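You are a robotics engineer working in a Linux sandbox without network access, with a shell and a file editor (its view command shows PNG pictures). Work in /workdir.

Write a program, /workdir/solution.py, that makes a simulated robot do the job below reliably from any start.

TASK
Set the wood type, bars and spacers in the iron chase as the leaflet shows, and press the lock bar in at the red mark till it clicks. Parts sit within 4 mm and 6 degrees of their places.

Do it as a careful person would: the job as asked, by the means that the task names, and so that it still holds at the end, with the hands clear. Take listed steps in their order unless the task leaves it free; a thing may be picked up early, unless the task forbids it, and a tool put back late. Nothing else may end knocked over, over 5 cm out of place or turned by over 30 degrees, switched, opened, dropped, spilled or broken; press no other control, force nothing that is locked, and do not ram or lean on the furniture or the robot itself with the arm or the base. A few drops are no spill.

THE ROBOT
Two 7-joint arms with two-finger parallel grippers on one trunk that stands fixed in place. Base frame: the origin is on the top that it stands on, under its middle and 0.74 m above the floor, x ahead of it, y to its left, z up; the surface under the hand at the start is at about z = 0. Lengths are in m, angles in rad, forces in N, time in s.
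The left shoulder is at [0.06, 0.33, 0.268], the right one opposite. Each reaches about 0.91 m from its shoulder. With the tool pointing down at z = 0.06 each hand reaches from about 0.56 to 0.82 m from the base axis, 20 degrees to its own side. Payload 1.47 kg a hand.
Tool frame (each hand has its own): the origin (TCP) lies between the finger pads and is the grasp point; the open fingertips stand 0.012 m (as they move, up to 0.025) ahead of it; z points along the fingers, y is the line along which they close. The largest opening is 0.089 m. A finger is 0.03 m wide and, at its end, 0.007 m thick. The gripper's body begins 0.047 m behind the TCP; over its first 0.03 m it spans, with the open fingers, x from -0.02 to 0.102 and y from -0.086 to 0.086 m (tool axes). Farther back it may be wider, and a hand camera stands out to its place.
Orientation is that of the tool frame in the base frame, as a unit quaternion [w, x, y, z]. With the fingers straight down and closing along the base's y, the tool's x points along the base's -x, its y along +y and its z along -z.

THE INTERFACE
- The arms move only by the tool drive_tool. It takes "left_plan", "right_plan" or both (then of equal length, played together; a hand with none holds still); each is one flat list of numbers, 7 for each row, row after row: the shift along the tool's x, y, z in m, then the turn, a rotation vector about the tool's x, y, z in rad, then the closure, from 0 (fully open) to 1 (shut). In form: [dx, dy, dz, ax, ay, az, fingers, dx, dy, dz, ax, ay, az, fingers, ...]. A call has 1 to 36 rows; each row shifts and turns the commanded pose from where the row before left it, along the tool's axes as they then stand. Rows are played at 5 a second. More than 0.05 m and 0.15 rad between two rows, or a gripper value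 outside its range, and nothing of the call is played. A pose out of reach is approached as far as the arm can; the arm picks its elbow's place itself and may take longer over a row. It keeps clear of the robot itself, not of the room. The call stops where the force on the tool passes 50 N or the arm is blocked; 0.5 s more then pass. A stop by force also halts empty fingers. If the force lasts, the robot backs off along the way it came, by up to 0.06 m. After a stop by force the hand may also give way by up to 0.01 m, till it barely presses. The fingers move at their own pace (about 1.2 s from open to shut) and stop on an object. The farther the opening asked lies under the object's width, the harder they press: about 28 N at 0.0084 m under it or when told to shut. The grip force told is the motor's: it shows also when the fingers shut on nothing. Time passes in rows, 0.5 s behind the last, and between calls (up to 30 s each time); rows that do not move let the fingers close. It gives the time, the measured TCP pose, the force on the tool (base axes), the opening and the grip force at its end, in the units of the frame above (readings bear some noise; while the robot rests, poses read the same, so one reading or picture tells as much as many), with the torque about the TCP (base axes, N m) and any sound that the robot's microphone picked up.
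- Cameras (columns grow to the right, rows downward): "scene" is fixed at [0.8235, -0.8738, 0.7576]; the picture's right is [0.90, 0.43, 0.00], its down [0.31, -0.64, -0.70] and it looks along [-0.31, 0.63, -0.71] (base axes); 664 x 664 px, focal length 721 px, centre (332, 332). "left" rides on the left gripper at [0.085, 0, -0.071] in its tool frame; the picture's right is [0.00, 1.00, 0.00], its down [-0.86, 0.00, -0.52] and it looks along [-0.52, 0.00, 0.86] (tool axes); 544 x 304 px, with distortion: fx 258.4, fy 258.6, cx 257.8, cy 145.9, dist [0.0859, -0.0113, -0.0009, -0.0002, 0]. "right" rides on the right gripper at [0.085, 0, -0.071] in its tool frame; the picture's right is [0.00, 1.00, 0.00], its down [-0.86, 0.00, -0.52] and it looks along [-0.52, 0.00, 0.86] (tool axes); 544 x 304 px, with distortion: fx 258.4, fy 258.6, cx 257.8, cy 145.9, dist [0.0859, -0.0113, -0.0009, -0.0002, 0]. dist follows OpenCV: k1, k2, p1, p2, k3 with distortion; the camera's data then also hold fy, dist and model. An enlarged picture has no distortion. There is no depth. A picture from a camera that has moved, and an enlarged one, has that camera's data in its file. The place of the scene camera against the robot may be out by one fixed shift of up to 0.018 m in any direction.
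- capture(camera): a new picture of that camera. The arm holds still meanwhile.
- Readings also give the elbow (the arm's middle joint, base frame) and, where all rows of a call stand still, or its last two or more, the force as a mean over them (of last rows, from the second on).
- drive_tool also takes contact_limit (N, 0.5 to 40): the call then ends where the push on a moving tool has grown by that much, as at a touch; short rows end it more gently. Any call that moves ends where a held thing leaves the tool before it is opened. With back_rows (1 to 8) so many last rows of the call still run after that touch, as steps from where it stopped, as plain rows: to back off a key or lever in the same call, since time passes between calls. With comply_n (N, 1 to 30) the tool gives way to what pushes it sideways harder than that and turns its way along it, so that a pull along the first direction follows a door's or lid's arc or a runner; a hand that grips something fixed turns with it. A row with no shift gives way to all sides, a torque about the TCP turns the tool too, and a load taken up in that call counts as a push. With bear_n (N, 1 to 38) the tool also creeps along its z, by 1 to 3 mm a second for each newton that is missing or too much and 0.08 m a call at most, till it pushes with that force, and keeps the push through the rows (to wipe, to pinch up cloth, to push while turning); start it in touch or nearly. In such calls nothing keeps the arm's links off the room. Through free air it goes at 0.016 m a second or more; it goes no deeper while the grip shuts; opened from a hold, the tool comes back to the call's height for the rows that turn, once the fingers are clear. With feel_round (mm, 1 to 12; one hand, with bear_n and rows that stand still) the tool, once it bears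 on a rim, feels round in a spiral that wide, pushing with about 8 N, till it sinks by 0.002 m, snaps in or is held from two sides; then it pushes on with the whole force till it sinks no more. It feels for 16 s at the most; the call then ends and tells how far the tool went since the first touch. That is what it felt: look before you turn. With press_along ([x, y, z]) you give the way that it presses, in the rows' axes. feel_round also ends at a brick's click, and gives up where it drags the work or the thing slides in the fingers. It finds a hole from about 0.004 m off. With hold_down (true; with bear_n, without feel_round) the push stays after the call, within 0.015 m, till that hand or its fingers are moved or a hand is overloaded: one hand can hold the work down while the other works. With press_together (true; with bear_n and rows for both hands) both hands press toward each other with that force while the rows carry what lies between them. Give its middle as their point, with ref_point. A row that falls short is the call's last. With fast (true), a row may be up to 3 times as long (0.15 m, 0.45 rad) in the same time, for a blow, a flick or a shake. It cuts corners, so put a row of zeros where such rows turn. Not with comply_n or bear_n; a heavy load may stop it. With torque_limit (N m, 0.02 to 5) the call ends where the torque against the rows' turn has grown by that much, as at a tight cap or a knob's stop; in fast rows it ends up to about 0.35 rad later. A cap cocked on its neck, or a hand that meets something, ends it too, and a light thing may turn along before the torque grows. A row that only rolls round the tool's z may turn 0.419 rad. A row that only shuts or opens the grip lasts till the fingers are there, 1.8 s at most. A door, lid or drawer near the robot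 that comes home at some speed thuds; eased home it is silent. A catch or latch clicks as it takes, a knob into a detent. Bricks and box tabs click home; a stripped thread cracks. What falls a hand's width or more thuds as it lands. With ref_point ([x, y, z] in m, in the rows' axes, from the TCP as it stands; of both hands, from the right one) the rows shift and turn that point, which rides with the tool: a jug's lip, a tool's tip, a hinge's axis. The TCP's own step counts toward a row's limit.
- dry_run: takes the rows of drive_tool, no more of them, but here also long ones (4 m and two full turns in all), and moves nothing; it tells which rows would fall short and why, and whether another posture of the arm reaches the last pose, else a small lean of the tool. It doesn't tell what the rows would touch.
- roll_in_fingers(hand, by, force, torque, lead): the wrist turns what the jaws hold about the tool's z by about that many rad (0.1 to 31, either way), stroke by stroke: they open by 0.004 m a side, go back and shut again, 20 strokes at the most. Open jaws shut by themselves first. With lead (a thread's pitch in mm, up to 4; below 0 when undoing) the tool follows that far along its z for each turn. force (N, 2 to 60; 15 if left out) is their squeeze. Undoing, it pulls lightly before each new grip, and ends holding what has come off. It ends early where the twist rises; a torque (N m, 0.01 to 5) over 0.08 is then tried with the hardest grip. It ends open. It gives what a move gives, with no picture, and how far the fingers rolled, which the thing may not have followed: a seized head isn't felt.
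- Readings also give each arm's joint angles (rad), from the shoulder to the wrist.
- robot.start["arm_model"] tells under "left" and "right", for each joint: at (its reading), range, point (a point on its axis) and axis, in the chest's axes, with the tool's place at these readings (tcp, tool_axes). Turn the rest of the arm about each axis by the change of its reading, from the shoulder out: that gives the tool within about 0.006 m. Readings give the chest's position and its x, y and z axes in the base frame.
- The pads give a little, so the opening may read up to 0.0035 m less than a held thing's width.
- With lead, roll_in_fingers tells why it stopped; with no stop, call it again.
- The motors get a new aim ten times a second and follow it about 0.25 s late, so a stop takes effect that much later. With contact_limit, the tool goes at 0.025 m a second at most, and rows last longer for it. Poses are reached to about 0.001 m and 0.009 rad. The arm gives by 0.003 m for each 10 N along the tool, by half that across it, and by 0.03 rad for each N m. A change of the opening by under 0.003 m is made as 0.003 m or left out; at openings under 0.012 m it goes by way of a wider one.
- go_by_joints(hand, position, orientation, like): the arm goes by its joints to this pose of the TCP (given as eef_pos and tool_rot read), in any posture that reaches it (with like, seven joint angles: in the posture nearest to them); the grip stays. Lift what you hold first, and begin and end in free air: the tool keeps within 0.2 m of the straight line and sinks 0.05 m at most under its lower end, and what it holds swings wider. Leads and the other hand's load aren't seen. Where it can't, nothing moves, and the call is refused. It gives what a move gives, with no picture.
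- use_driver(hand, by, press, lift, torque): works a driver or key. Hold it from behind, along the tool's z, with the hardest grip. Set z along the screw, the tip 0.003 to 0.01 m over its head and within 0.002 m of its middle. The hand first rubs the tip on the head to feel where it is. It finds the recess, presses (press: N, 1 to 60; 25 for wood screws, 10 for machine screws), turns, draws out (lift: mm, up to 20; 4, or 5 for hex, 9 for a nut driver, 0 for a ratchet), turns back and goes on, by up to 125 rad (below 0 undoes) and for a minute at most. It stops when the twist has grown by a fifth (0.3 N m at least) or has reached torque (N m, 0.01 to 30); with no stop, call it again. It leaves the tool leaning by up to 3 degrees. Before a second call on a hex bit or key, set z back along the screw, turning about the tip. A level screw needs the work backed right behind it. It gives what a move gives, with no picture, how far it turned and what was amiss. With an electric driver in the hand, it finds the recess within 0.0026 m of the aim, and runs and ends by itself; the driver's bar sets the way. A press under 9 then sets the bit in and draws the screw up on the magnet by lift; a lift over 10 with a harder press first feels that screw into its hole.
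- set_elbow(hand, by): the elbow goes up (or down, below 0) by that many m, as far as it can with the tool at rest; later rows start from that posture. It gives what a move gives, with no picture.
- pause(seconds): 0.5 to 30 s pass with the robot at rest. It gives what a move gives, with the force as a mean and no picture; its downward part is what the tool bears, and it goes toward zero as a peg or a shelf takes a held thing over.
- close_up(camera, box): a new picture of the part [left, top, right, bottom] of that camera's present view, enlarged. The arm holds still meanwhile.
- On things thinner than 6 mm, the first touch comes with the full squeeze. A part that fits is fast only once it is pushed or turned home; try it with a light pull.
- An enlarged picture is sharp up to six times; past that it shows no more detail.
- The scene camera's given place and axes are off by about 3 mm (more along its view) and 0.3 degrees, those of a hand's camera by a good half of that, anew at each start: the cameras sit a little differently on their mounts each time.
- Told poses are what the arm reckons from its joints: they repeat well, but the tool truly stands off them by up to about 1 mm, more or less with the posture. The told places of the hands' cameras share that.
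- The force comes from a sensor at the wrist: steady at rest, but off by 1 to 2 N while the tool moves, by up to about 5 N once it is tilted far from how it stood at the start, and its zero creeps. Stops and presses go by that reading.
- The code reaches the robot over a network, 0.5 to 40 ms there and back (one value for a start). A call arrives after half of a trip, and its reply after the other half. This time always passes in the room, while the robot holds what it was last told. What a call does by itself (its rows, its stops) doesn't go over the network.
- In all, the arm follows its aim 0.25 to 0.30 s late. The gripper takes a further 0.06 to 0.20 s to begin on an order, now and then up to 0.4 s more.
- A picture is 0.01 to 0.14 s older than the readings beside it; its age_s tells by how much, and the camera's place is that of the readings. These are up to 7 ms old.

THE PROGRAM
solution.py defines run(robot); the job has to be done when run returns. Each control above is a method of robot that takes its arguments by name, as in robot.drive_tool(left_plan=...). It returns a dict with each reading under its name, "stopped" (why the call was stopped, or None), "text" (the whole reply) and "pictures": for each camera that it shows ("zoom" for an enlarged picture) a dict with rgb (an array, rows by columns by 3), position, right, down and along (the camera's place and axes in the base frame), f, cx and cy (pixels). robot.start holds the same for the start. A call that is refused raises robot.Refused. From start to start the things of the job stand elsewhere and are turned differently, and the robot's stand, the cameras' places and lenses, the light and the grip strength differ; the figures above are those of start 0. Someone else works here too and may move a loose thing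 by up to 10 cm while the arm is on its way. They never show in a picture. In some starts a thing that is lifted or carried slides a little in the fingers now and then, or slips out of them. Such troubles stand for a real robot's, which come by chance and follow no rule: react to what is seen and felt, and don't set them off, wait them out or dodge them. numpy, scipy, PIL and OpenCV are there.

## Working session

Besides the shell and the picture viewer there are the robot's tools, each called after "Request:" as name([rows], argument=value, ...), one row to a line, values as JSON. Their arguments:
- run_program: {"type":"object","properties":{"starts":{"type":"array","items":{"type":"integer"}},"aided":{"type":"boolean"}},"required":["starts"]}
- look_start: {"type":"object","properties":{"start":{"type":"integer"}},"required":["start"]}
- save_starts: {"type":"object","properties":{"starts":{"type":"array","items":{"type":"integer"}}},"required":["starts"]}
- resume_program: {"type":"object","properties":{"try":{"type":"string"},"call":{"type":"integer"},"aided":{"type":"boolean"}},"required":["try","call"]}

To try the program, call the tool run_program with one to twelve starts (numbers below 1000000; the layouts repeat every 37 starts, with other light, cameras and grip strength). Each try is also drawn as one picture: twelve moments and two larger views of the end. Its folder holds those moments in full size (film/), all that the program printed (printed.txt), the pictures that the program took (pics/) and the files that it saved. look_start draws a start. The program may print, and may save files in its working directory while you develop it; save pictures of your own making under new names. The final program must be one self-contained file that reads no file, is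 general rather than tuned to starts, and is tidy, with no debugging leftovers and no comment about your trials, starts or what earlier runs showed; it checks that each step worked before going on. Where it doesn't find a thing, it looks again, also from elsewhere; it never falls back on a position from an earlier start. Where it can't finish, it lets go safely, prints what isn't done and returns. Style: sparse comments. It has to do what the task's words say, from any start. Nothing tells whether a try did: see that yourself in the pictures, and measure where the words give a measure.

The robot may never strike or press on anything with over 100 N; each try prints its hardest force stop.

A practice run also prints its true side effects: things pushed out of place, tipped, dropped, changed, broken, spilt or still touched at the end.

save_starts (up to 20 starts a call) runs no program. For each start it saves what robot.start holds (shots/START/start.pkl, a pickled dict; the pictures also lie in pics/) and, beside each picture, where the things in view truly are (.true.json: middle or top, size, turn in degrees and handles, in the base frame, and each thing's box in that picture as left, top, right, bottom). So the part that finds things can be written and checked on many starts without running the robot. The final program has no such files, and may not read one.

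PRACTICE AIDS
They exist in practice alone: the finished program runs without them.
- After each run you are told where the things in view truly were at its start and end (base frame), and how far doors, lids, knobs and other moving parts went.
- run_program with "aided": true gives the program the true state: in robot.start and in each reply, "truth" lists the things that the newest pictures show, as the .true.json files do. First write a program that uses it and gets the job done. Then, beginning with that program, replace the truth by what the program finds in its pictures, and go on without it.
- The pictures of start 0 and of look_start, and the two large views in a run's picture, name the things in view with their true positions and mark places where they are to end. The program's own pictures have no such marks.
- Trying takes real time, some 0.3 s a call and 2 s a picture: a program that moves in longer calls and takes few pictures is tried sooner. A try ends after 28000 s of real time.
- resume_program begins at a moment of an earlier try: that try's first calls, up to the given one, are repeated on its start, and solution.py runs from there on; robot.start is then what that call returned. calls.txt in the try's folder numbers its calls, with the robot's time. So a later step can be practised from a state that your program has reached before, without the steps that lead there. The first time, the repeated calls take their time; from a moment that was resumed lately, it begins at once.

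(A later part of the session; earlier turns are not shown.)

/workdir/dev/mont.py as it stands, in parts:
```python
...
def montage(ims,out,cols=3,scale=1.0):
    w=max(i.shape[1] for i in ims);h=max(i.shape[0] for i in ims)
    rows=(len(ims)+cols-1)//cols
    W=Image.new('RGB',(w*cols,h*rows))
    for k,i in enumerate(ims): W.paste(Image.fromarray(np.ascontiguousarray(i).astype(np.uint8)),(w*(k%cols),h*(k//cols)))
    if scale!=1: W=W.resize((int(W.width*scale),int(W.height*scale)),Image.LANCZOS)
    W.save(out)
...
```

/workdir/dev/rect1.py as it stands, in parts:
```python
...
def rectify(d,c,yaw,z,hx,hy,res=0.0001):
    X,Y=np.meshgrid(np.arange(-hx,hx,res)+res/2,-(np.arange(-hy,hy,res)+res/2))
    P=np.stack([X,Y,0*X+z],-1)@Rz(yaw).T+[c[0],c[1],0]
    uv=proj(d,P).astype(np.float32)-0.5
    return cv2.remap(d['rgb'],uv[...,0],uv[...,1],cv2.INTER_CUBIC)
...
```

```bash
cd /workdir; cat src/10_geometry.py src/20_arm.py; cat dev/e6.py
```

```text
"""Sets the OPEN STUDIO forme in the chase and presses the lock bar in."""
from functools import cached_property, lru_cache
from itertools import product

import cv2
import numpy as np
from scipy import ndimage
from scipy.spatial.transform import Rotation

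MM = 0.001
DEG = np.pi / 180
UP = np.array([0.0, 0.0, 1.0])


class Trouble(Exception):
    """A step did not work."""


# ---------------------------------------------------------------- geometry

def turn(vector):
    return cv2.Rodrigues(np.asarray(vector, float))[0]


def turn_of(matrix):
    return Rotation.from_matrix(matrix[:3, :3]).as_rotvec()


def pose(position=(0, 0, 0), rotation=(0, 0, 0)):
    T = np.eye(4)
    T[:3, :3] = rotation if np.ndim(rotation) == 2 else turn(rotation)
    T[:3, 3] = position
    return T


def inverse(T):
    return pose(-T[:3, :3].T @ T[:3, 3], T[:3, :3].T)


def apply(T, points):
    return np.asarray(points, float) @ T[:3, :3].T + T[:3, 3]


def shifted(T, by):
    return pose(T[:3, 3] + by, T[:3, :3])


def unit(v):
    return v / np.maximum(np.linalg.norm(v, axis=-1, keepdims=True), 1e-12)


def wrap(angle):
    return (angle + np.pi) % (2 * np.pi) - np.pi


def heading_of(T):
    return np.arctan2(T[1, 0], T[0, 0])


def tilt_of(T):
    return np.arccos(np.clip(T[2, 2], -1, 1))


def apart(A, B):
    return np.linalg.norm(A[:3, 3] - B[:3, 3]), np.linalg.norm(turn_of(inverse(A) @ B))


def pointing_down(heading, lean=0.0):
    """Tool axes with x along the heading and the fingers leaning that way."""
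    return turn([0, 0, heading]) @ np.diag([1.0, -1.0, -1.0]) @ turn([0, lean, 0])


def box(low, high):
    """A box is (pose of its middle, half sizes); the corners are given in mm."""
    low, high = np.array(low) * MM, np.array(high) * MM
    return pose((low + high) / 2), np.abs(high - low) / 2


def moved(T, boxes):
    return [(T @ B, half) for B, half in boxes]


def clearance(first, second):
    """Least gap between two sets of boxes along their separating axes; below 0 they overlap."""
    if not first or not second:
        return np.inf
    B, b = np.array([T for T, _ in second]), np.array([h for _, h in second])
    theirs = B[:, :3, :3].transpose(0, 2, 1)
    least = np.inf
    for A, a in first:
        ours = np.broadcast_to(A[:3, :3].T, theirs.shape)
        mixed = np.cross(ours[:, :, None], theirs[:, None]).reshape(-1, 9, 3)
        mixed = np.where(np.linalg.norm(mixed, axis=2, keepdims=True) > 0.05, unit(mixed), ours[:, :1])
        axes = np.concatenate([ours, theirs, mixed], 1)
        gap = (np.abs(np.einsum("nij,nj->ni", axes, B[:, :3, 3] - A[:3, 3])) - np.abs(axes @ A[:3, :3]) @ a
               - np.einsum("nij,nj->ni", np.abs(axes @ B[:, :3, :3]), b))
        least = min(least, gap.max(1).min())
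    return least


def hidden(points, eye, boxes, grow=0.0):
    """Which of the points the boxes hide from the eye."""
    result = np.zeros(len(points), bool)
    for T, half in boxes:
        start = (points - T[:3, 3]) @ T[:3, :3]
        way = (eye - points) @ T[:3, :3] + 1e-12
        a, b = (-half - grow - start) / way, (half + grow - start) / way
        enter, leave = np.minimum(a, b).max(1), np.maximum(a, b).min(1)
        result |= (enter < leave) & (leave > 0) & (enter < 1)
    return result


# ---------------------------------------------------------------- the arm

OPEN = 0.089
FINGER_HALF_WIDTH = 15.5 * MM
FINGER_THIN, FINGER_THICK, FINGER_STEP = 7 * MM, 14 * MM, 8.4 * MM
CAMERA_MOUNT = pose([0.085, 0, -0.071], np.array([[0, -0.8567, -0.5158], [1, 0, 0], [0, -0.5158, 0.8567]]))


def tip_ahead(opening):
    """How far the fingertips stand ahead of the TCP; they swing on 55 mm links."""
    return np.sqrt(0.055 ** 2 - (opening / 2 - 0.0089) ** 2) - 0.03


def finger_boxes(opening):
    y, z, x = opening / 2 / MM, tip_ahead(opening) / MM, FINGER_HALF_WIDTH / MM
    steps = ((FINGER_THIN / MM, 0, 10), (FINGER_THICK / MM, FINGER_STEP / MM, 50), (24, 42, 62), (42, 58, 100))
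    return [box([-x, side * y, z - back], [x, side * (y + thick), z - front])
            for side in (-1, 1) for thick, front, back in steps]


def hand_boxes(opening):
    return finger_boxes(opening) + [box([-40, -60, -260], [45, 60, -55]), box([0, -20, -110], [104, 20, -47])]


class Arm:
    """Moves one hand and keeps track of the pose that it was last told."""

    def __init__(self, robot, side):
        self.robot, self.side, self.reply = robot, side, robot.start
        model = robot.start["arm_model"][side]
        chest = pose(robot.start["chest position"], np.array(robot.start["chest axes"]).T)
        self.zero, self.limits = np.array(model["at"]), np.array(model["range"])
        self.points, self.axes = apply(chest, model["point"]), np.array(model["axis"]) @ chest[:3, :3].T
        self.tool = chest @ pose(model["tcp"], np.array(model["tool_axes"]).T)
        self.shoulder = self.points[0]
        self.aim, self.asked = self.measured, self.opening

    def read(self, name):
        return np.array(self.reply[f"{self.side}_{name}"], float)

    @property
    def measured(self):
        return pose(self.read("eef_pos"), Rotation.from_quat(np.roll(self.read("tool_rot"), -1)).as_matrix())

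    @property
    def opening(self):
        return float(self.read("grip_width"))

    def azimuth(self, point):
        return np.arctan2(point[1] - self.shoulder[1], point[0] - self.shoulder[0])

    def forward(self, q):
        T, points, axes = np.eye(4), [], []
        for point, axis, angle in zip(self.points, self.axes, q - self.zero):
            points.append(apply(T, point))
            axes.append(T[:3, :3] @ axis)
            R = turn(axis * angle)
            T = T @ pose(point - R @ point, R)
        return T @ self.tool, np.array(points), np.array(axes)

    def posture(self, T):
        """Joint angles for a tool pose with the elbow up, or None if they are not comfortable."""
        back = T[:3, 3] - 0.247 * T[:3, 2] - self.shoulder
        wrist = back - 0.076 * unit(back - (back @ T[:3, 2]) * T[:3, 2])
        if not 0.2 < np.linalg.norm(wrist) < 0.646:
            return None
        azimuth = np.arctan2(back[1], back[0])
        q = np.array([azimuth, 0.4, 0, 1.7, 0, 1.0, wrap(azimuth - self.twist_and_lean(T)[0])])
        free = [0, 1, 3, 4, 5, 6]
        for _ in range(30):
            now, points, axes = self.forward(q)
            error = np.r_[T[:3, 3] - now[:3, 3], 0.3 * cv2.Rodrigues(T[:3, :3] @ now[:3, :3].T)[0].ravel()]
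            if np.linalg.norm(error) < 0.0005:
                inside = np.all((q > self.limits[:, 0] + 0.2) & (q < self.limits[:, 1] - 0.2))
                return q if inside and 0.55 < q[3] < 2.85 and q[5] > 0.2 and abs(q[4]) < 1.7 else None
            J = np.hstack([np.cross(axes, now[:3, 3] - points), 0.3 * axes])[free].T
            step = J.T @ np.linalg.solve(J @ J.T + 1e-5 * np.eye(6), error)
            q[free] += step * min(1, 0.5 / np.abs(step).max())
        return None

    @staticmethod
    def twist_and_lean(T):
        """Splits an orientation into a heading and the lean (a rotation vector) that follows it."""
        axis = np.cross(-UP, T[:3, 2])
        lean = unit(axis) * np.arccos(np.clip(-T[2, 2], -1, 1))
        return heading_of(turn(-lean) @ T[:3, :3]), lean

    def way(self, start, goal, step, wind):
        """Poses along a straight line; with wind the wrist turns the way that its range allows."""
        (h0, lean0), (h1, lean1) = self.twist_and_lean(start), self.twist_and_lean(goal)
        spin = wrap(h1 - h0)
        if wind:
            a0, a1 = self.azimuth(start[:3, 3]), self.azimuth(goal[:3, 3])
            q = self.read("joint angles")
            wound = q[6] + wrap(a0 - h0 - q[6])
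            spin = (a1 - a0) - (wrap(a1 - h1) - wound)
        way = goal[:3, 3] - start[:3, 3]
        count = int(np.ceil(max(np.linalg.norm(way) / step, (abs(spin) + np.linalg.norm(lean1 - lean0)) / 0.13, 1)))
        return [pose(start[:3, 3] + t * way, turn(lean0 + t * (lean1 - lean0)) @ pointing_down(h0 + t * spin))
                for t in np.arange(1, count + 1) / count]

    def play(self, poses, **options):
        """Drives through the poses; tells whether a call was stopped."""
        closure = float(np.clip(1 - self.asked / OPEN, 0, 1))
        for first in range(0, len(poses), 36):
            chunk, plan = poses[first:first + 36], []
            for before, after in zip([self.aim] + chunk, chunk):
                row = inverse(before) @ after
                plan += [*row[:3, 3], *turn_of(row), closure]
            self.reply = self.robot.drive_tool(**{f"{self.side}_plan": [float(x) for x in plan]}, **options)
            stopped = bool(self.reply["stopped"])
            self.settle(chunk[-1], stopped)
            if stopped:
                return True
        return False

    def settle(self, told, stopped):
        # The arm scatters round its aim, so single readings correct the aim only in part.
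        now = self.measured
        distance, angle = apart(told, now)
        shift = 1.0 if stopped or distance > 1.5 * MM else 0.3
        twist = 1.0 if angle > 0.011 else 0.3
        self.aim = pose(told[:3, 3] + shift * (now[:3, 3] - told[:3, 3]),
                        told[:3, :3] @ turn(twist * turn_of(inverse(told) @ now)))

    def line(self, *goals, step=0.04, wind=False, **options):
        poses = [self.aim]
        for goal in goals:
            poses += self.way(poses[-1], goal, step, wind)
        return self.play(poses[1:], **options)

    def at(self, goal, distance=2 * MM, angle=1 * DEG):
        off = apart(self.measured, goal)
        return off[0] < distance and off[1] < angle

    def fingers(self, opening):
        self.asked = float(np.clip(opening, 0, OPEN))
        self.play([self.aim])

    def by_joints(self, goal, q):
        try:
            self.reply = self.robot.go_by_joints(
                hand=self.side, position=goal[:3, 3].tolist(), like=q.tolist(),
                orientation=np.roll(Rotation.from_matrix(goal[:3, :3]).as_quat(), 1).tolist())
        except self.robot.Refused:
            return
        self.settle(goal, bool(self.reply["stopped"]))

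import pickle
def run(robot):
    L=Arm(robot,'left'); A=Arm(robot,'right'); SAVE=[]

    L.line(shifted(L.aim,[0,0,0.42-L.aim[2,3]]),pose([0.33,0.36,0.42],L.aim[:3,:3]))
    truth={}
    def note(r):
        for t in r.get('truth',[]): truth[(t['name'],tuple(np.round(t['centre'],2)))]=t
    note(robot.start)
    def keep(tag,r,cam):
        d=dict(r['pictures'][cam]); d['tag']=tag; d['tool']=A.measured; d['opening']=A.opening; d['q']=A.read('joint angles'); d['truth']=r.get('truth'); SAVE.append(d); note(r)
    def station(eye,heading,lean):
        R=pointing_down(heading*DEG,lean*DEG); T=pose(np.array(eye)-R@CAMERA_MOUNT[:3,3],R)
        q=A.posture(T)
        if q is None: print('no posture',eye,heading,lean); return False
        A.line(T,wind=True)
        return True
    def zoom(tag,P,half):
        C=A.measured@CAMERA_MOUNT; c=apply(inverse(C),P); u=np.array([257.8,145.9])+258.4*c[:2]/c[2]; h=258.4*half/c[2]
        b=[max(0,u[0]-h*1.77),max(0,u[1]-h),min(544,u[0]+h*1.77),min(304,u[1]+h)]
        keep(tag,robot.close_up(camera='right',box=[int(x) for x in b]),'zoom')
    station([0.55,-0.33,0.52],0,20); keep('over',robot.capture(camera='right'),'right')
    t=[t for t in robot.start['truth'] if t['name']=='furniture bar' and t['centre'][0]>0.55][0]
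    ch=[t for t in truth.values() if 'chase' in t['name']]
    # rough chase place from the red mark
    d=SAVE[0]; X,Y=np.meshgrid(np.arange(0.38,0.70,0.002),np.arange(-0.50,-0.2,0.002)); P=np.stack([X,Y,0*X+0.02],-1)-d['position']
    u=(d['cx']+d['f']*(P@d['right'])/(P@d['along'])).astype(np.float32); v=(d['cy']+d['f']*(P@d['down'])/(P@d['along'])).astype(np.float32)
    g=cv2.remap(d['rgb'],u,v,cv2.INTER_LINEAR).astype(np.float32)[...,0]
    k=np.zeros((161,161),np.float32); yy,xx=np.mgrid[-80:81,-80:81]*2.0; a=np.maximum(np.abs(xx-yy)/2**.5-89,np.abs(xx+yy)/2**.5-95); k[(a<0)&(a>-14)]=-1; k[(a>0)&(a<14)]=1; k[k>0]/=k[k>0].sum(); k[k<0]/=-k[k<0].sum()
    s=cv2.filter2D(g,-1,k); i=np.unravel_index(s.argmax(),s.shape); C=pose([X[i],Y[i],0],[0,0,-np.pi/4])
    for h,lean,dist in ((-45,0,0.24),(135,0,0.24),(45,0,0.30),(-120,0,0.32),(0,31,0.36),(-45,0,0.16)):
        R=pointing_down(h*DEG,lean*DEG); ax=R@CAMERA_MOUNT[:3,:3]@unit(np.array([0,-0.1,1]))
        if station(C[:3,3]+[0,0,0.027]-ax*dist,h,lean):
            keep('cal',robot.capture(camera='right'),'right')
            if dist>0.2: zoom('calz',C[:3,3]+[0,0,0.027],0.10)
    for uv,h,lean in (((0.30,0.02),20,35),((0.15,-0.1),-45,35),((0.28,-0.14),10,35),((-0.25,0.08),45,20),((-0.12,-0.05),-45,10),((-0.36,0.03),100,10)):
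        if station(apply(C,[*uv,0.33]),h,lean):
            keep('sur',robot.capture(camera='right'),'right')
            for b in ([20,0,280,146],[264,0,524,146],[20,110,280,256],[264,110,524,256]): keep('surz',robot.close_up(camera='right',box=b),'zoom')
    pickle.dump(dict(pics=SAVE,truth=list(truth.values()),chase=C),open('save.pkl','wb'))
```

```bash
cd /workdir; cat dev/mont.py dev/base0.py dev/rect1.py; cat shots/0/pics/000_scene.true.json | head -c 3000; ls shots/0/pics start0/pics; ls runs/009_start1 runs/009_start1/pics | head -70
```

```text
import pickle,sys
from PIL import Image
import numpy as np
def montage(ims,out,cols=3,scale=1.0):
    w=max(i.shape[1] for i in ims);h=max(i.shape[0] for i in ims)
    rows=(len(ims)+cols-1)//cols
    W=Image.new('RGB',(w*cols,h*rows))
    for k,i in enumerate(ims): W.paste(Image.fromarray(np.ascontiguousarray(i).astype(np.uint8)),(w*(k%cols),h*(k//cols)))
    if scale!=1: W=W.resize((int(W.width*scale),int(W.height*scale)),Image.LANCZOS)
    W.save(out)
if __name__=='__main__':
    S=pickle.load(open(sys.argv[1]+'/save.pkl','rb'))
    sel=eval(sys.argv[2]); 
    montage([S[i]['rgb'] for i in sel],'pics/a.png',int(sys.argv[3]) if len(sys.argv)>3 else 3)
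import numpy as np, cv2, pickle, os
from scipy.spatial.transform import Rotation as Rot
np.set_printoptions(precision=4, suppress=True, linewidth=200)
def quatR(q): return Rot.from_quat([q[1],q[2],q[3],q[0]]).as_matrix()
def Rz(a): return Rot.from_rotvec([0,0,a]).as_matrix()
def Ry(a): return Rot.from_rotvec([0,a,0]).as_matrix()
def down(xdir, pitch=0.0):
    # tool x along heading xdir, fingers down; pitch>0 leans the fingers toward +x
    return Rz(xdir) @ np.diag([1.,-1,-1]) @ Ry(pitch)
NADIR=np.arctan2(0.516,0.857)
class Arm:
    def __init__(s, robot, side):
        s.r=robot; s.side=side; s.last=robot.start; s.grip=0.0
    @property
    def p(s): return np.array(s.last[s.side+'_eef_pos'],float)
    @property
    def R(s): return quatR(s.last[s.side+'_tool_rot'])
    @property
    def q(s): return np.array(s.last[s.side+'_joint angles'])
    @property
    def F(s): return np.array(s.last[s.side+'_contact_force'])
    @property
    def w(s): return s.last[s.side+'_grip_width']
    def rows(s,p,R,step=0.04,astep=0.13,grip=None):
        g=s.grip if grip is None else grip
        p0,R0=s.p,s.R
        rv=Rot.from_matrix(R0.T@R).as_rotvec()
        n=int(max(1,np.ceil(np.linalg.norm(p-p0)/step),np.ceil(np.linalg.norm(rv)/astep)))
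        out=[]
        for i in range(n):
            Ri=R0@Rot.from_rotvec(rv*i/n).as_matrix()
            out.append([*(Ri.T@(p-p0)/n),*(rv/n),g])
        return out
    def drive(s,rows,**k):
        s.last=s.r.drive_tool(**{s.side+'_plan':[float(x) for r in rows for x in r]},**k)
        s.grip=rows[-1][6]
        return s.last
    def move(s,p,R=None,step=0.04,grip=None,**k):
        R=s.R if R is None else R
        return s.drive(s.rows(np.array(p,float),R,step,grip=grip),**k)
    def fingers(s,g):
        return s.drive([[0]*6+[g]])
    def cam_to(s,c,xdir,pitch=NADIR):
        R=down(xdir,pitch)
        return s.move(np.array(c)-R@np.array([0.085,0,-0.071]),R)
SAVE=[]
def keep(name,r,cam):
    d=dict(r['pictures'][cam]); d['name']=name
    d['read']={k:v for k,v in r.items() if k not in('pictures','arm_model')}
    SAVE.append(d); pickle.dump(SAVE,open('save.pkl','wb'))
    return d
def proj(d,P):
    P=np.asarray(P,float)-d['position']
    z=P@d['along']
    return np.stack([d['cx']+d['f']*(P@d['right'])/z, d['cy']+d.get('fy',d['f'])*(P@d['down'])/z],-1)
def hand_cam(A):
    R=A.R
    return dict(position=A.p+R@np.array([0.085,0,-0.071]),right=R[:,1],down=R@np.array([-0.857,0,-0.516]),along=R@np.array([-0.516,0,0.857]),f=258.4,cx=257.8,cy=145.9)
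def zoom(robot,cam,d,P,half,name):
    u=proj(d,P); z=(np.asarray(P)-d['position'])@d['along']; h=half*d['f']/z
    W,H=(664,664) if cam=='scene' else (544,304)
    hw=h*W/H
    b=[max(0,u[0]-hw),max(0,u[1]-h),min(W,u[0]+hw),min(H,u[1]+h)]
    r=robot.close_up(camera=cam,box=[int(round(x)) for x in b])
    return keep(name,r,'zoom')
import sys; sys.path.insert(0,'dev')
from base0 import *
from mont import montage
import json
from scipy.ndimage import map_coordinates, gaussian_filter
S=pickle.load(open('runs/004_start0/save.pkl','rb'))
T=[t for t in json.load(open('shots/0/pics/000_scene.true.json'))['things'] if not(t['name']=='furniture bar' and t['centre'][0]<0.6)]
def rectify(d,c,yaw,z,hx,hy,res=0.0001):
    X,Y=np.meshgrid(np.arange(-hx,hx,res)+res/2,-(np.arange(-hy,hy,res)+res/2))
    P=np.stack([X,Y,0*X+z],-1)@Rz(yaw).T+[c[0],c[1],0]
    uv=proj(d,P).astype(np.float32)-0.5
    return cv2.remap(d['rgb'],uv[...,0],uv[...,1],cv2.INTER_CUBIC)
def edges(prof,res=0.1):
    g=np.linalg.norm(np.gradient(gaussian_filter(prof.astype(float),(2,0)),axis=0),axis=1)
    j=[i for i in range(1,len(g)-1) if g[i]>g[i-1] and g[i]>=g[i+1] and g[i]>1.0]
    return [(round((i+.5-len(g)/2)*res,1),round(g[i],1)) for i in j]
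if __name__=='__main__':
  for d,t in zip(S,T):
    z=t['foot_top_z'][1]-(0.003 if 'letter' in t['name'] else 0)
    im=rectify(d,t['centre'],np.radians(t['yaw']),z,t['size'][0]/2+0.006,t['size'][1]/2+0.006)
    h,w=im.shape[:2]
    print(t['name'],t['size'],d['f']); print('  x',[tuple(map(float,e)) for e in edges(im[h//2-15:h//2+15].mean(0))]); print('  y',[tuple(map(float,e)) for e in edges(im[:,w//2-15:w//2+15].mean(1))])
{"time_s": 0.0, "things": [{"name": "furniture bar", "centre": [0.331, -0.178, 0.018], "size": [0.148, 0.016, 0.017], "yaw": -45.0, "tilt": 0, "foot_top_z": [0.009, 0.026], "box": [233, 247, 267, 316]}, {"name": "blank spacer", "centre": [0.696, -0.371, 0.018], "size": [0.021, 0.045, 0.017], "yaw": -145.0, "tilt": 0, "foot_top_z": [0.009, 0.026], "box": [413, 439, 440, 478]}, {"name": "poster letter o", "centre": [0.811, -0.46, 0.021], "size": [0.027, 0.045, 0.023], "yaw": -123.0, "tilt": 0, "foot_top_z": [0.009, 0.032], "box": [472, 531, 520, 583]}, {"name": "poster letter p", "centre": [0.442, -0.162, 0.021], "size": [0.027, 0.045, 0.023], "yaw": 179.0, "tilt": 0, "foot_top_z": [0.009, 0.032], "box": [303, 277, 332, 310]}, {"name": "poster letter e", "centre": [0.375, -0.059, 0.021], "size": [0.023, 0.045, 0.023], "yaw": -102.0, "tilt": 0, "foot_top_z": [0.009, 0.032], "box": [294, 230, 325, 257]}, {"name": "poster letter n", "centre": [0.769, -0.525, 0.021], "size": [0.027, 0.045, 0.023], "yaw": -48.0, "tilt": 0, "foot_top_z": [0.009, 0.032], "box": [414, 571, 464, 613]}, {"name": "blank spacer", "centre": [0.703, -0.454, 0.018], "size": [0.021, 0.045, 0.017], "yaw": -39.0, "tilt": 0, "foot_top_z": [0.009, 0.026], "box": [385, 497, 428, 533]}, {"name": "furniture bar", "centre": [0.656, -0.503, 0.018], "size": [0.148, 0.016, 0.017], "yaw": -45.0,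 "tilt": 0, "foot_top_z": [0.009, 0.026], "box": [324, 475, 383, 599]}, {"name": "poster letter s", "centre": [0.506, -0.129, 0.021], "size": [0.027, 0.045, 0.023], "yaw": 88.0, "tilt": 0, "foot_top_z": [0.009, 0.032], "box": [348, 279, 382, 308]}, {"name": "poster letter t", "centre": [0.645, -0.423, 0.021], "size": [0.025, 0.045, 0.023], "yaw": 84.0, "tilt": 0, "foot_top_z": [0.009, 0.032], "box": [350, 455, 393, 494]}, {"name": "poster letter u", "centre": [0.435, -0.077, 0.021], "size": [0.027, 0.045, 0.023], "yaw": -41.0, "tilt": 0, "foot_top_z": [0.009, 0.032], "box": [322, 247, 354, 274]}, {"name": "poster letter d", "centre": [0.757, -0.4, 0.021], "size": [0.027, 0.045, 0.023], "yaw": -42.0, "tilt": 0, "foot_top_z": [0.009, 0.032], "box": [444, 475, 490, 515]}, {"name": "poster letter i", "centre": [0.298, -0.034, 0.021], "size": [0.014, 0.045, 0.023], "yaw": 137.0, "tilt": 0, "foot_top_z": [0.009, 0.032], "box": [262, 213, 290, 233]}, {"name": "poster letter o", "centre": [0.368, -0.139, 0.021], "size": [0.027, 0.045, 0.023], "yaw": -168.0, "tilt": 0, "foot_top_z": [0.009, 0.032], "box": [270, 256, 295, 286]}, {"name": "furniture bar", "centre": [0.315, -0.244, 0.018], "size": [0.148, 0.016, 0.017], "yaw": 131.0, "tilt": 0, "foot_top_z": [0.009, 0.026], "box": [205, 267, 232, 341]}, {"name": "lock bar", "centre": [0.608, -0.553, 0.02], "size": [0.148, 0.02, 0.022], "yaw": -62.0, "tilt": 0, "foot_top_z": [0.009, 0.031], "box": [283, 492, 303, 622]}]}shots/0/pics:
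000_left.json
000_left.png
000_left.true.json
000_right.json
000_right.png
000_right.true.json
000_scene.json
000_scene.png
000_scene.true.json

start0/pics:
000_left.json
000_left.png
000_right.json
000_right.png
000_scene.json
000_scene.png
runs/009_start1:
calls.txt
film
film.png
pics
printed.txt
save.pkl
solution.py

runs/009_start1/pics:
000_left.json
000_left.png
000_right.json
000_right.png
000_scene.json
000_scene.png
004_right.json
004_right.png
006_right.json
006_right.png
007_zoom.json
007_zoom.png
010_right.json
010_right.png
011_zoom.json
011_zoom.png
013_right.json
013_right.png
014_zoom.json
014_zoom.png
017_right.json
017_right.png
018_zoom.json
018_zoom.png
020_right.json
020_right.png
021_zoom.json
021_zoom.png
024_right.json
024_right.png
026_right.json
026_right.png
027_zoom.json
027_zoom.png
028_zoom.json
028_zoom.png
029_zoom.json
029_zoom.png
030_zoom.json
030_zoom.png
033_right.json
033_right.png
034_zoom.json
034_zoom.png
035_zoom.json
035_zoom.png
036_zoom.json
036_zoom.png
037_zoom.json
037_zoom.png
039_right.json
039_right.png
040_zoom.json
040_zoom.png
041_zoom.json
041_zoom.png
042_zoom.json
042_zoom.png
043_zoom.json
043_zoom.png
```

View /workdir/start0/pics/000_scene.png

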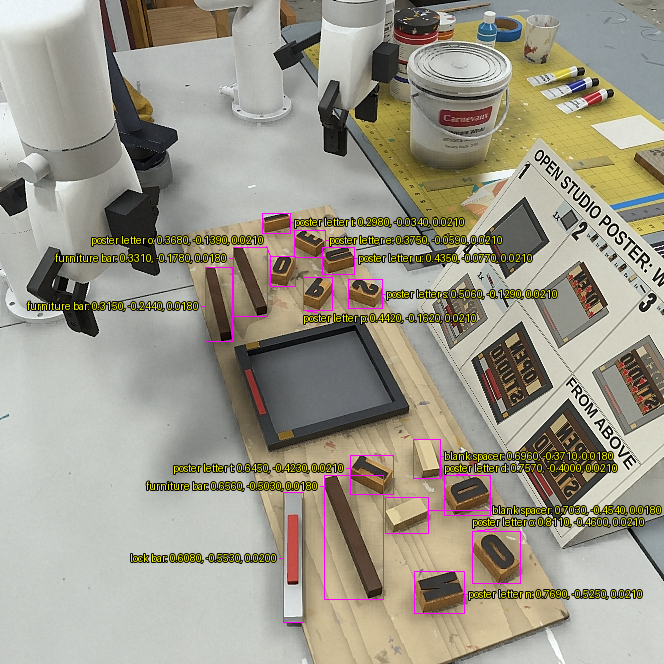

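```bash
cd /workdir; cat > dev/show.py <<'E'
import sys,pickle; sys.path.insert(0,'dev')
from mont import montage
D=pickle.load(open(sys.argv[1]+'/save.pkl','rb'))
S=D['pics']
print([(i,d['tag']) for i,d in enumerate(S)])
sel=eval(sys.argv[2])
montage([S[i]['rgb'] for i in sel],'pics/a.png',int(sys.argv[3]))
E
python dev/show.py runs/009_start1 "[i for i,d in enumerate(S) if d['tag'] in ('over','sur')]+[1,2]" 3
```

```text
[(0, 'over'), (1, 'cal'), (2, 'calz'), (3, 'cal'), (4, 'calz'), (5, 'cal'), (6, 'calz'), (7, 'cal'), (8, 'calz'), (9, 'cal'), (10, 'calz'), (11, 'cal'), (12, 'sur'), (13, 'surz'), (14, 'surz'), (15, 'surz'), (16, 'surz'), (17, 'sur'), (18, 'surz'), (19, 'surz'), (20, 'surz'), (21, 'surz'), (22, 'sur'), (23, 'surz'), (24, 'surz'), (25, 'surz'), (26, 'surz'), (27, 'sur'), (28, 'surz'), (29, 'surz'), (30, 'surz'), (31, 'surz'), (32, 'sur'), (33, 'surz'), (34, 'surz'), (35, 'surz'), (36, 'surz'), (37, 'sur'), (38, 'surz'), (39, 'surz'), (40, 'surz'), (41, 'surz')]
```

View /workdir/pics/a.png

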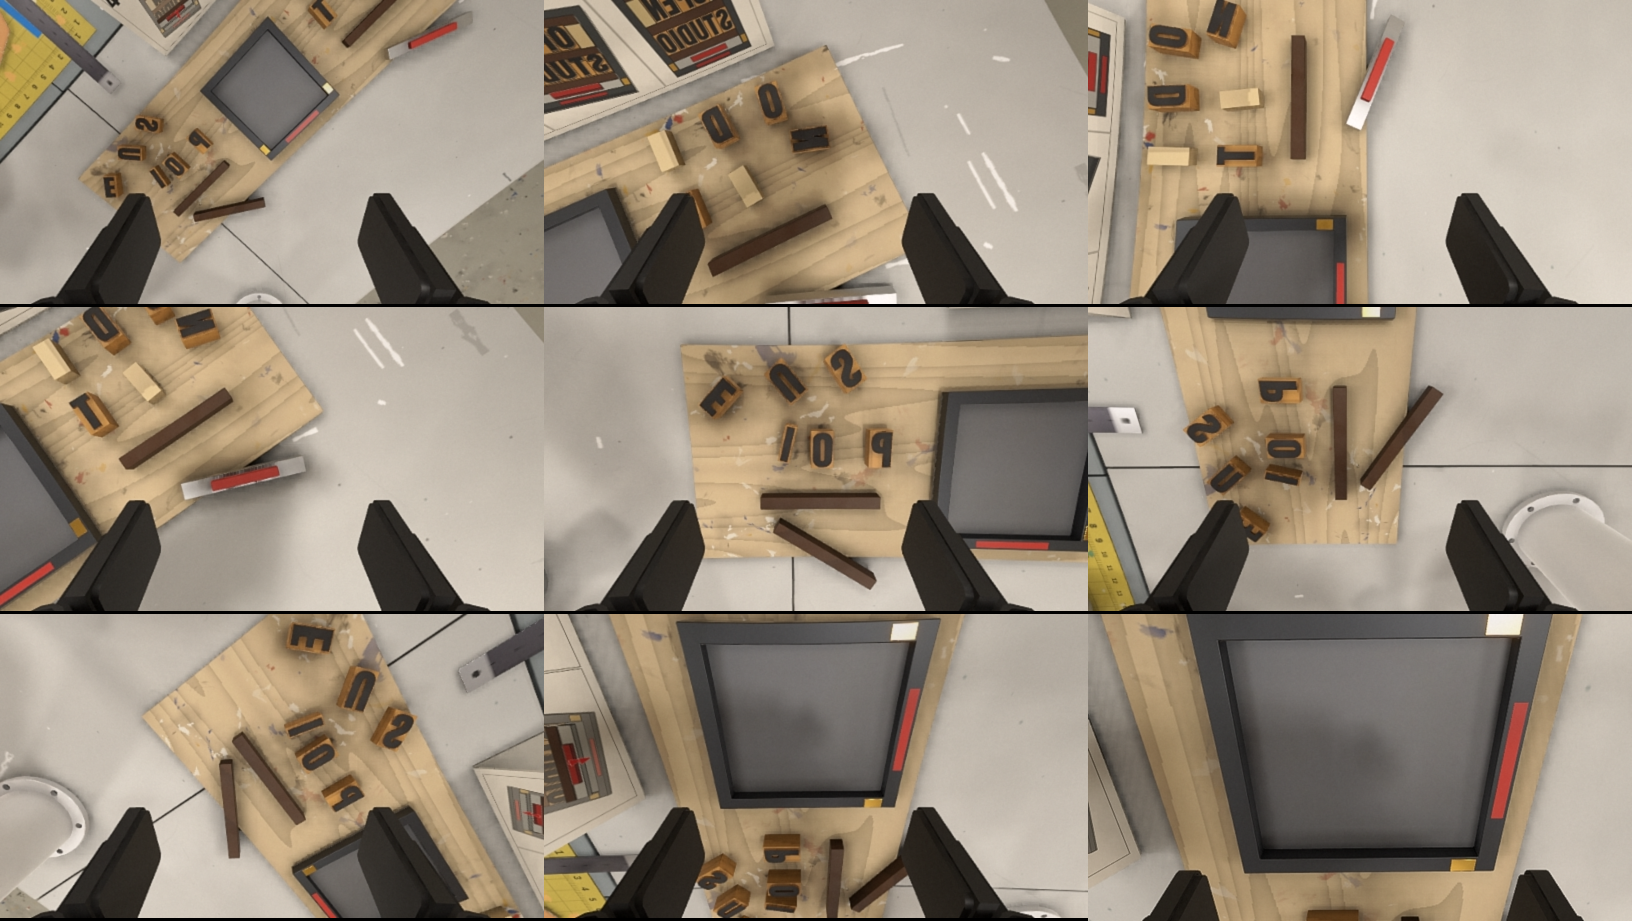

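```bash
cd /workdir; cat > dev/show2.py <<'E'
import sys,pickle,glob; sys.path.insert(0,'dev')
from mont import montage
ims=[]
for r in sorted(glob.glob('runs/00[89]_start*')):
    S=pickle.load(open(r+'/save.pkl','rb'))['pics']
    ims+=[S[i]['rgb'] for i in eval(sys.argv[1])]
montage(ims,'pics/a.png',int(sys.argv[2]))
E
python dev/show2.py "[12]" 3; cp pics/a.png pics/b.png; python dev/show2.py "[27]" 3
```

```text
(no output)
```

View /workdir/pics/a.png

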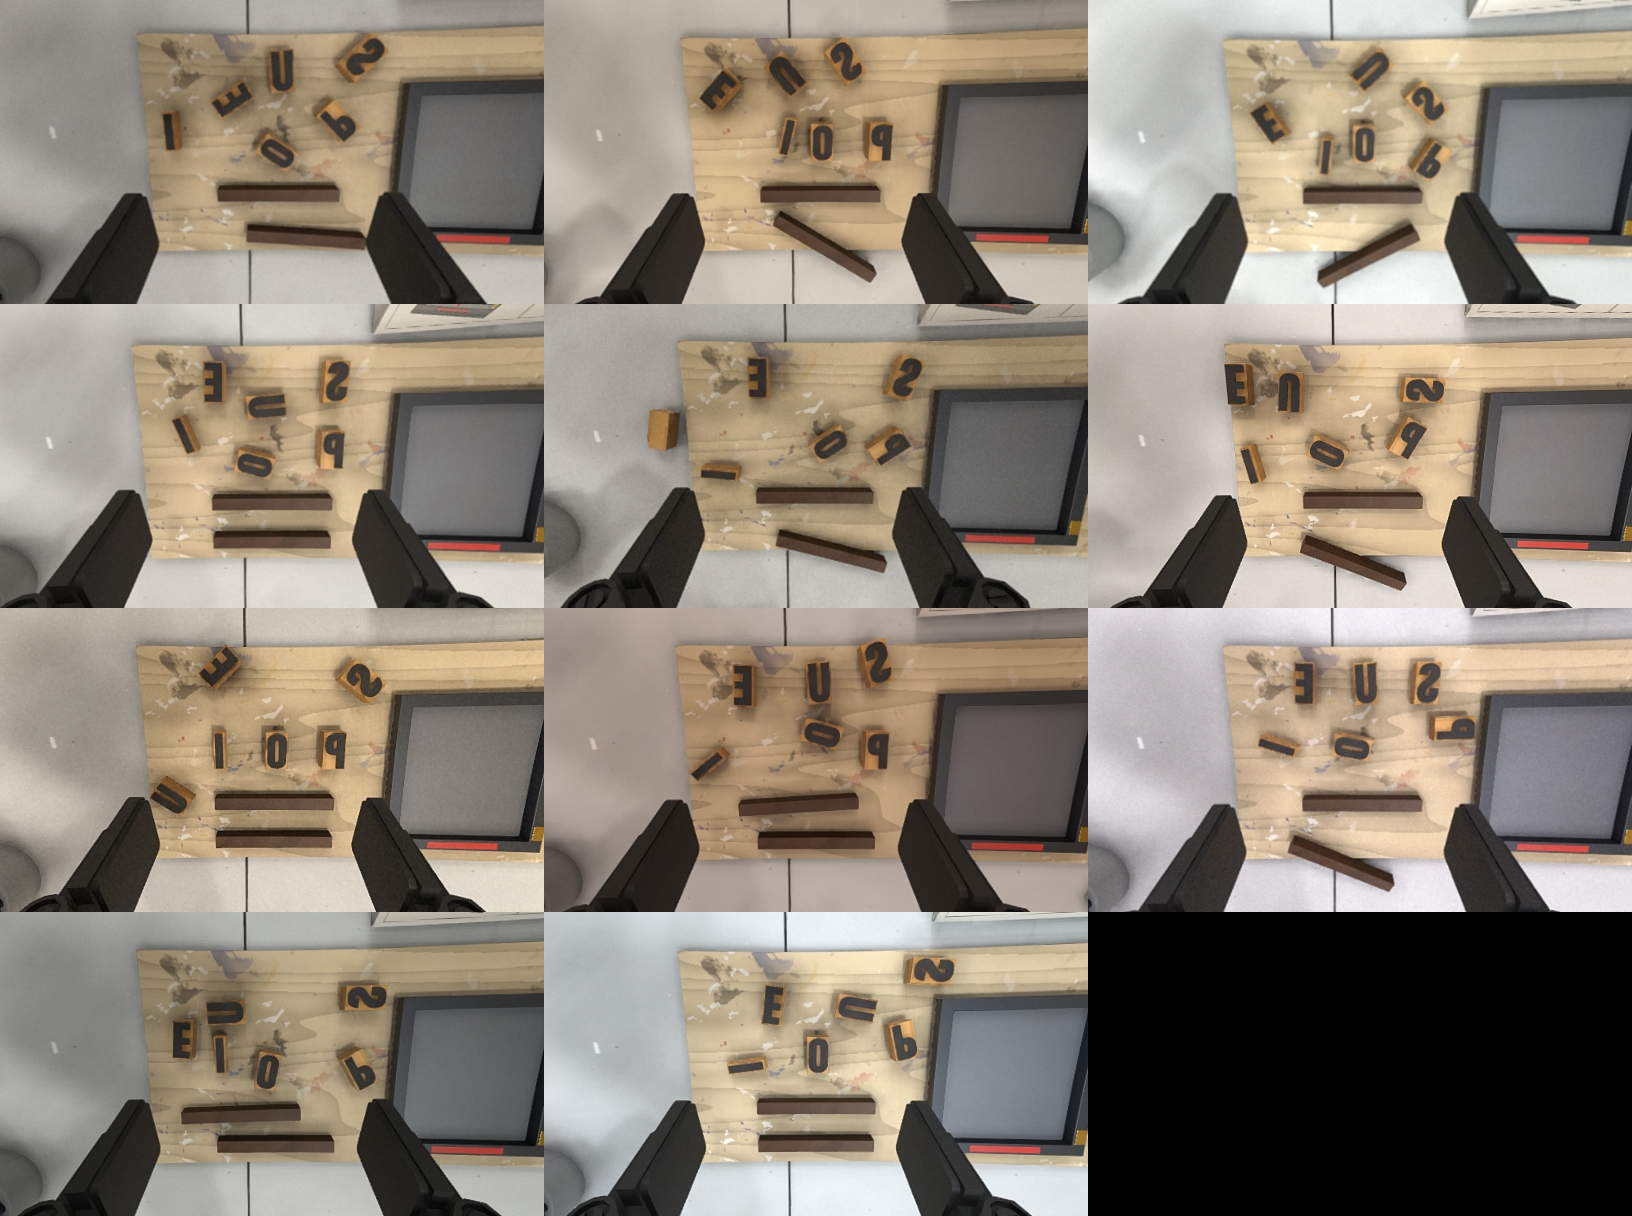

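View /workdir/pics/b.png

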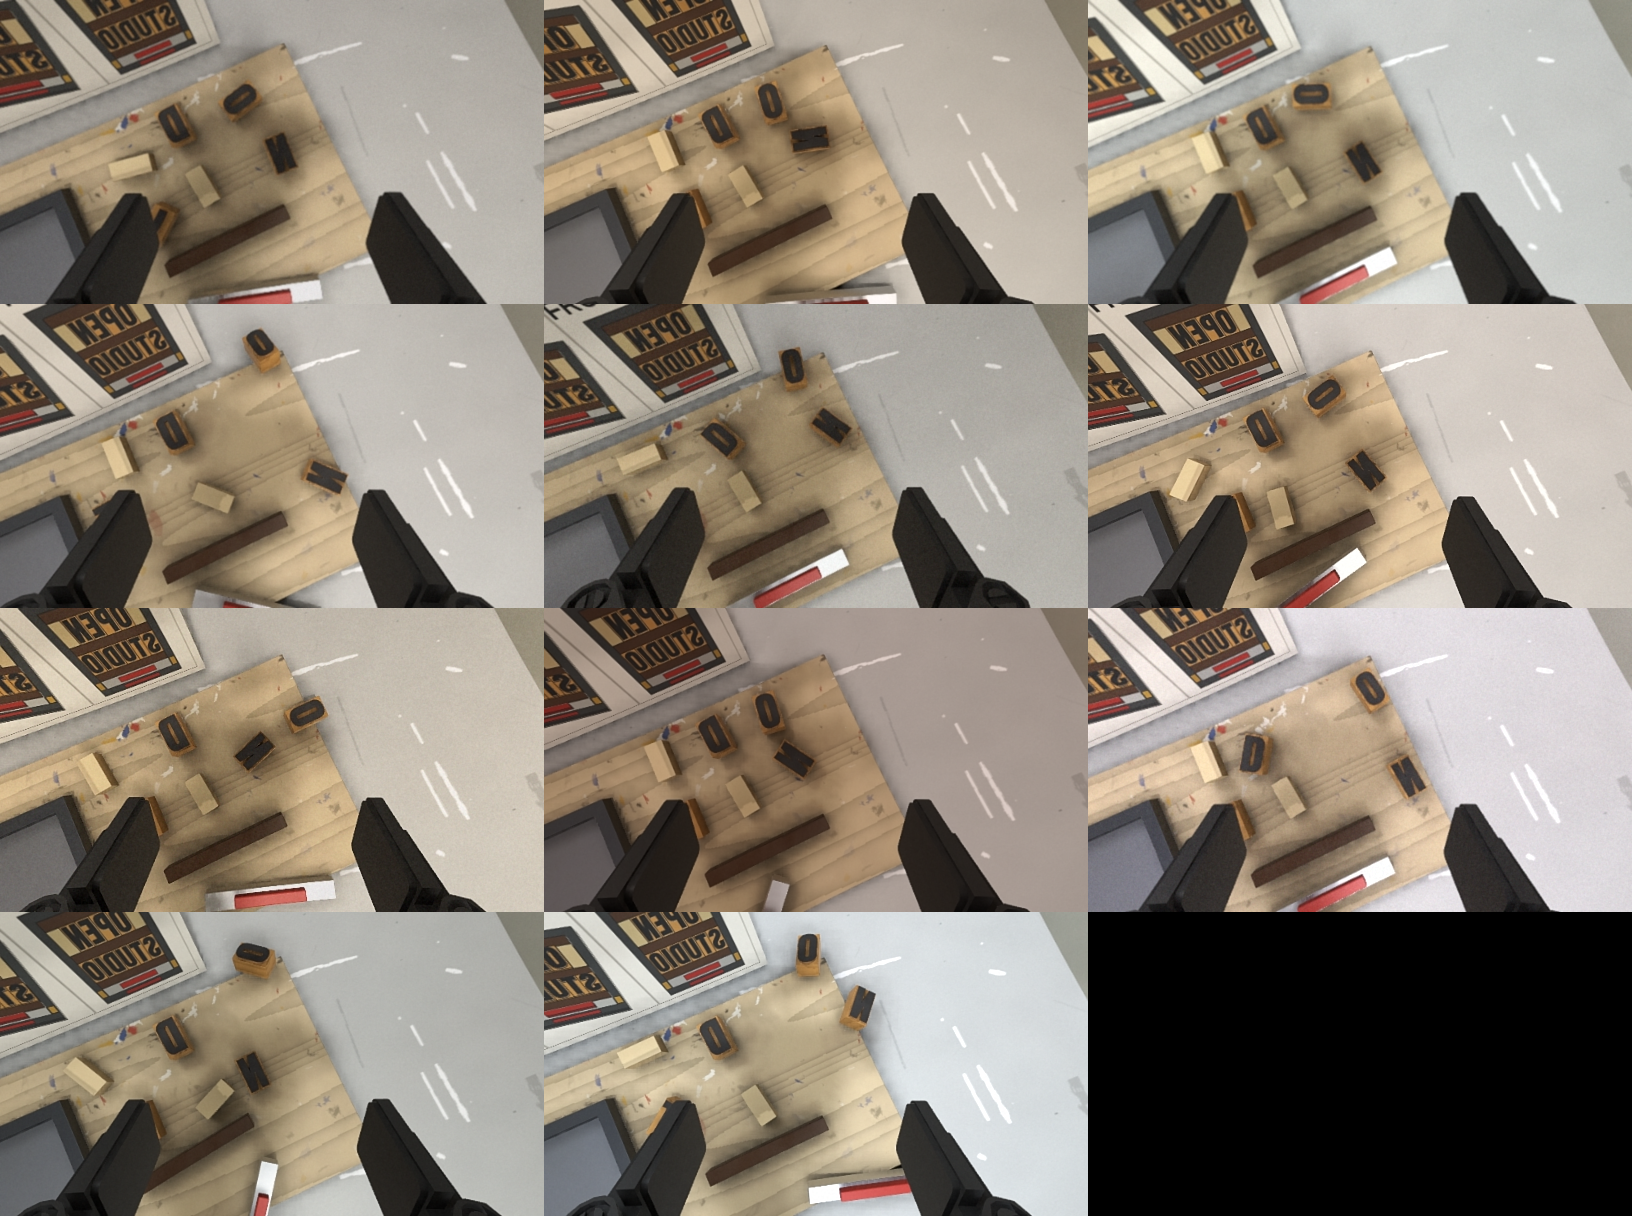

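```bash
cd /workdir; cat > dev/g1.py <<'E'
import sys; sys.path.insert(0,'dev')
from rect1 import *
ims=[]
for d,t in zip(S,T):
    if 'letter' not in t['name']: continue
    im=rectify(d,t['centre'],np.radians(t['yaw']),0.032,0.018,0.027)
    ims.append(im); print(t['name'],d['f'],d['cx'],d['cy'],d['along'],d['position'])
montage(ims,'pics/a.png',5,0.8)
D=pickle.load(open('runs/009_start1/save.pkl','rb'))
for i in (12,13,16): print({k:v for k,v in D['pics'][i].items() if k not in('rgb','truth','tool')})
E
python dev/g1.py; fc-list | head; python -c "import matplotlib" 
```

```text
poster letter o 1056.0 753.2 322.0 [-0.0013  0.0015 -1.    ] [ 0.7152 -0.3891  0.2609]
poster letter p 1047.1 277.0 151.0 [-0.0039 -0.0067 -1.    ] [ 0.4405 -0.1603  0.2626]
poster letter e 1039.6 267.2 155.1 [-0.0005  0.0027 -1.    ] [ 0.3743 -0.0585  0.2629]
poster letter n 1066.3 960.1 270.1 [-0.001   0.0028 -1.    ] [ 0.6606 -0.4018  0.2619]
poster letter s 1039.6 263.3 153.0 [-0.0008 -0.0002 -1.    ] [ 0.5075 -0.129   0.2615]
poster letter t 1047.0 277.0 153.0 [-0.0024  0.0013 -1.    ] [ 0.6437 -0.4232  0.2629]
poster letter u 1047.1 269.1 151.0 [ 0.002  -0.0006 -1.    ] [ 0.4333 -0.0766  0.2627]
poster letter d 1060.6 911.7 237.7 [-0.0013  0.0056 -1.    ] [ 0.6473 -0.2952  0.2613]
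poster letter i 1039.6 271.1 155.1 [ 0.0045 -0.0012 -1.    ] [ 0.2958 -0.0323  0.2618]
poster letter o 1047.0 269.1 153.0 [-0.0091  0.0043 -1.    ] [ 0.3695 -0.1395  0.2624]
{'position': array([ 0.7854, -0.5433,  0.3318]), 'right': array([ 0.3439, -0.939 , -0.0055]), 'down': array([-0.9371, -0.3429, -0.0663]), 'along': array([ 0.0604,  0.028 , -0.9978]), 'f': 258.4, 'cx': 257.8, 'cy': 145.9, 'fy': 258.6, 'dist': array([ 0.0859, -0.0113, -0.0009, -0.0002,  0.    ]), 'model': 'radial', 'age_s': 0.044, 'tag': 'sur', 'opening': 0.0888, 'q': array([-0.826,  0.71 ,  0.604,  1.381,  0.065,  0.691, -0.824])}
{'position': array([ 0.7854, -0.5433,  0.3319]), 'right': array([ 0.3437, -0.9391, -0.0054]), 'down': array([-0.9371, -0.3426, -0.0665]), 'along': array([ 0.0606,  0.0279, -0.9978]), 'f': 558.3, 'cx': 490.5, 'cy': 306.5, 'age_s': 0.031, 'tag': 'surz', 'opening': 0.0888, 'q': array([-0.826,  0.71 ,  0.604,  1.381,  0.065,  0.691, -0.824])}
{'position': array([ 0.7853, -0.5434,  0.3319]), 'right': array([ 0.3431, -0.9393, -0.0052]), 'down': array([-0.9374, -0.342 , -0.0667]), 'along': array([ 0.0609,  0.0278, -0.9978]), 'f': 550.2, 'cx': 0.6, 'cy': 76.1, 'age_s': 0.047, 'tag': 'surz', 'opening': 0.0888, 'q': array([-0.826,  0.71 ,  0.604,  1.381,  0.065,  0.691, -0.824])}bash: fc-list: command not found
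Traceback (most recent call last):
  File "<string>", line 1, in <module>
    import matplotlib
ModuleNotFoundError: No module named 'matplotlib'
```

View /workdir/pics/a.png

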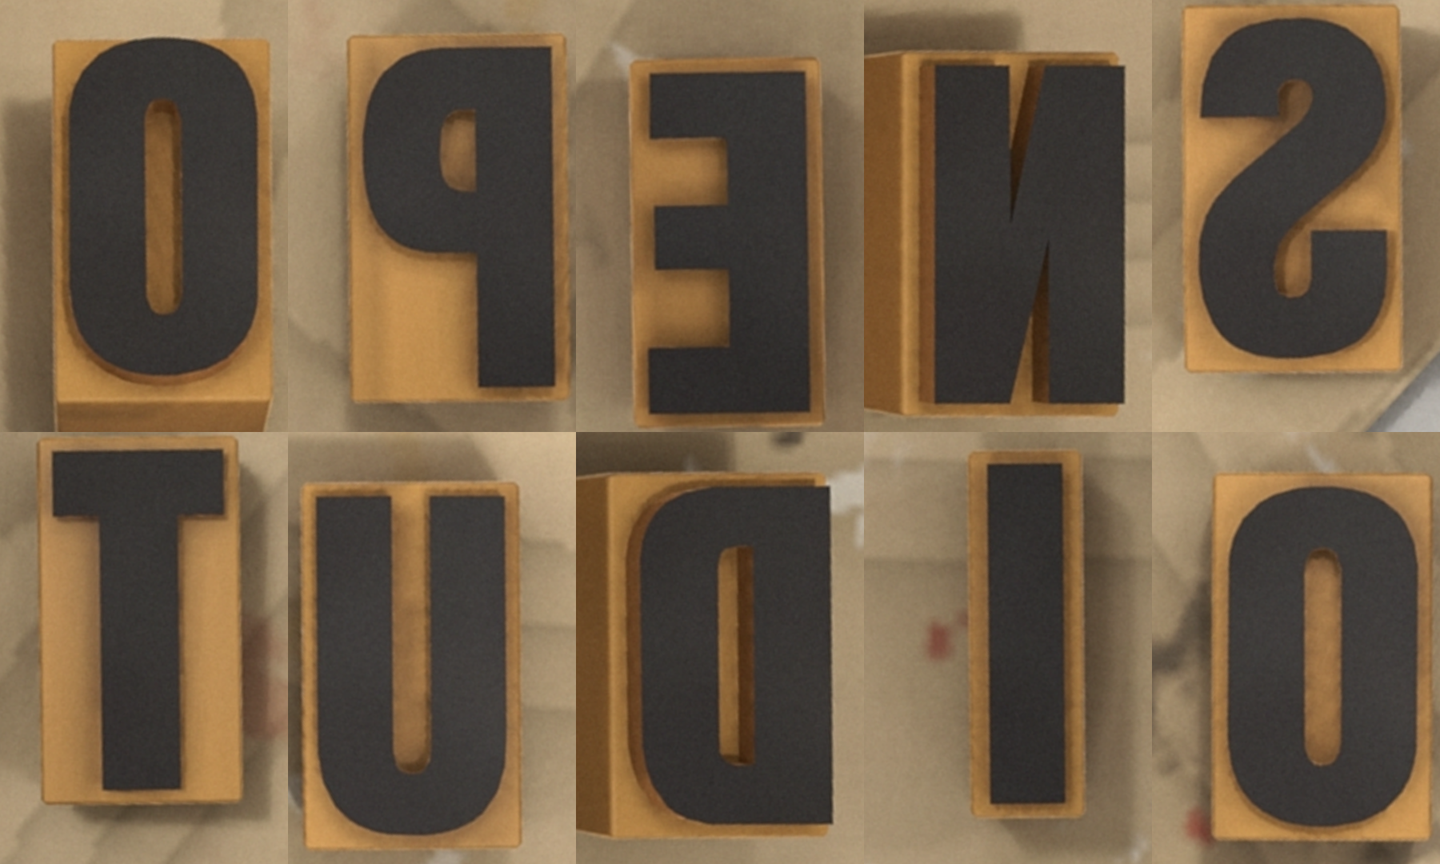

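```bash
cd /workdir; cat > dev/ch1.py <<'E'
import sys; sys.path.insert(0,'dev')
from rect1 import *
D=pickle.load(open('runs/009_start4/save.pkl','rb')); C=D['chase']
ims=[]
for i in (2,6):
    ims.append(D['pics'][i]['rgb'])
S=pickle.load(open('runs/004_start0/save.pkl','rb'))
ims+=[d['rgb'] for d in S[14:20]]
S=pickle.load(open('runs/005_start0/save.pkl','rb'))
ims+=[S[i]['rgb'] for i in (5,8,9,10)]
montage(ims,'pics/a.png',3)
E
python dev/ch1.py
```

```text
(no output)
```

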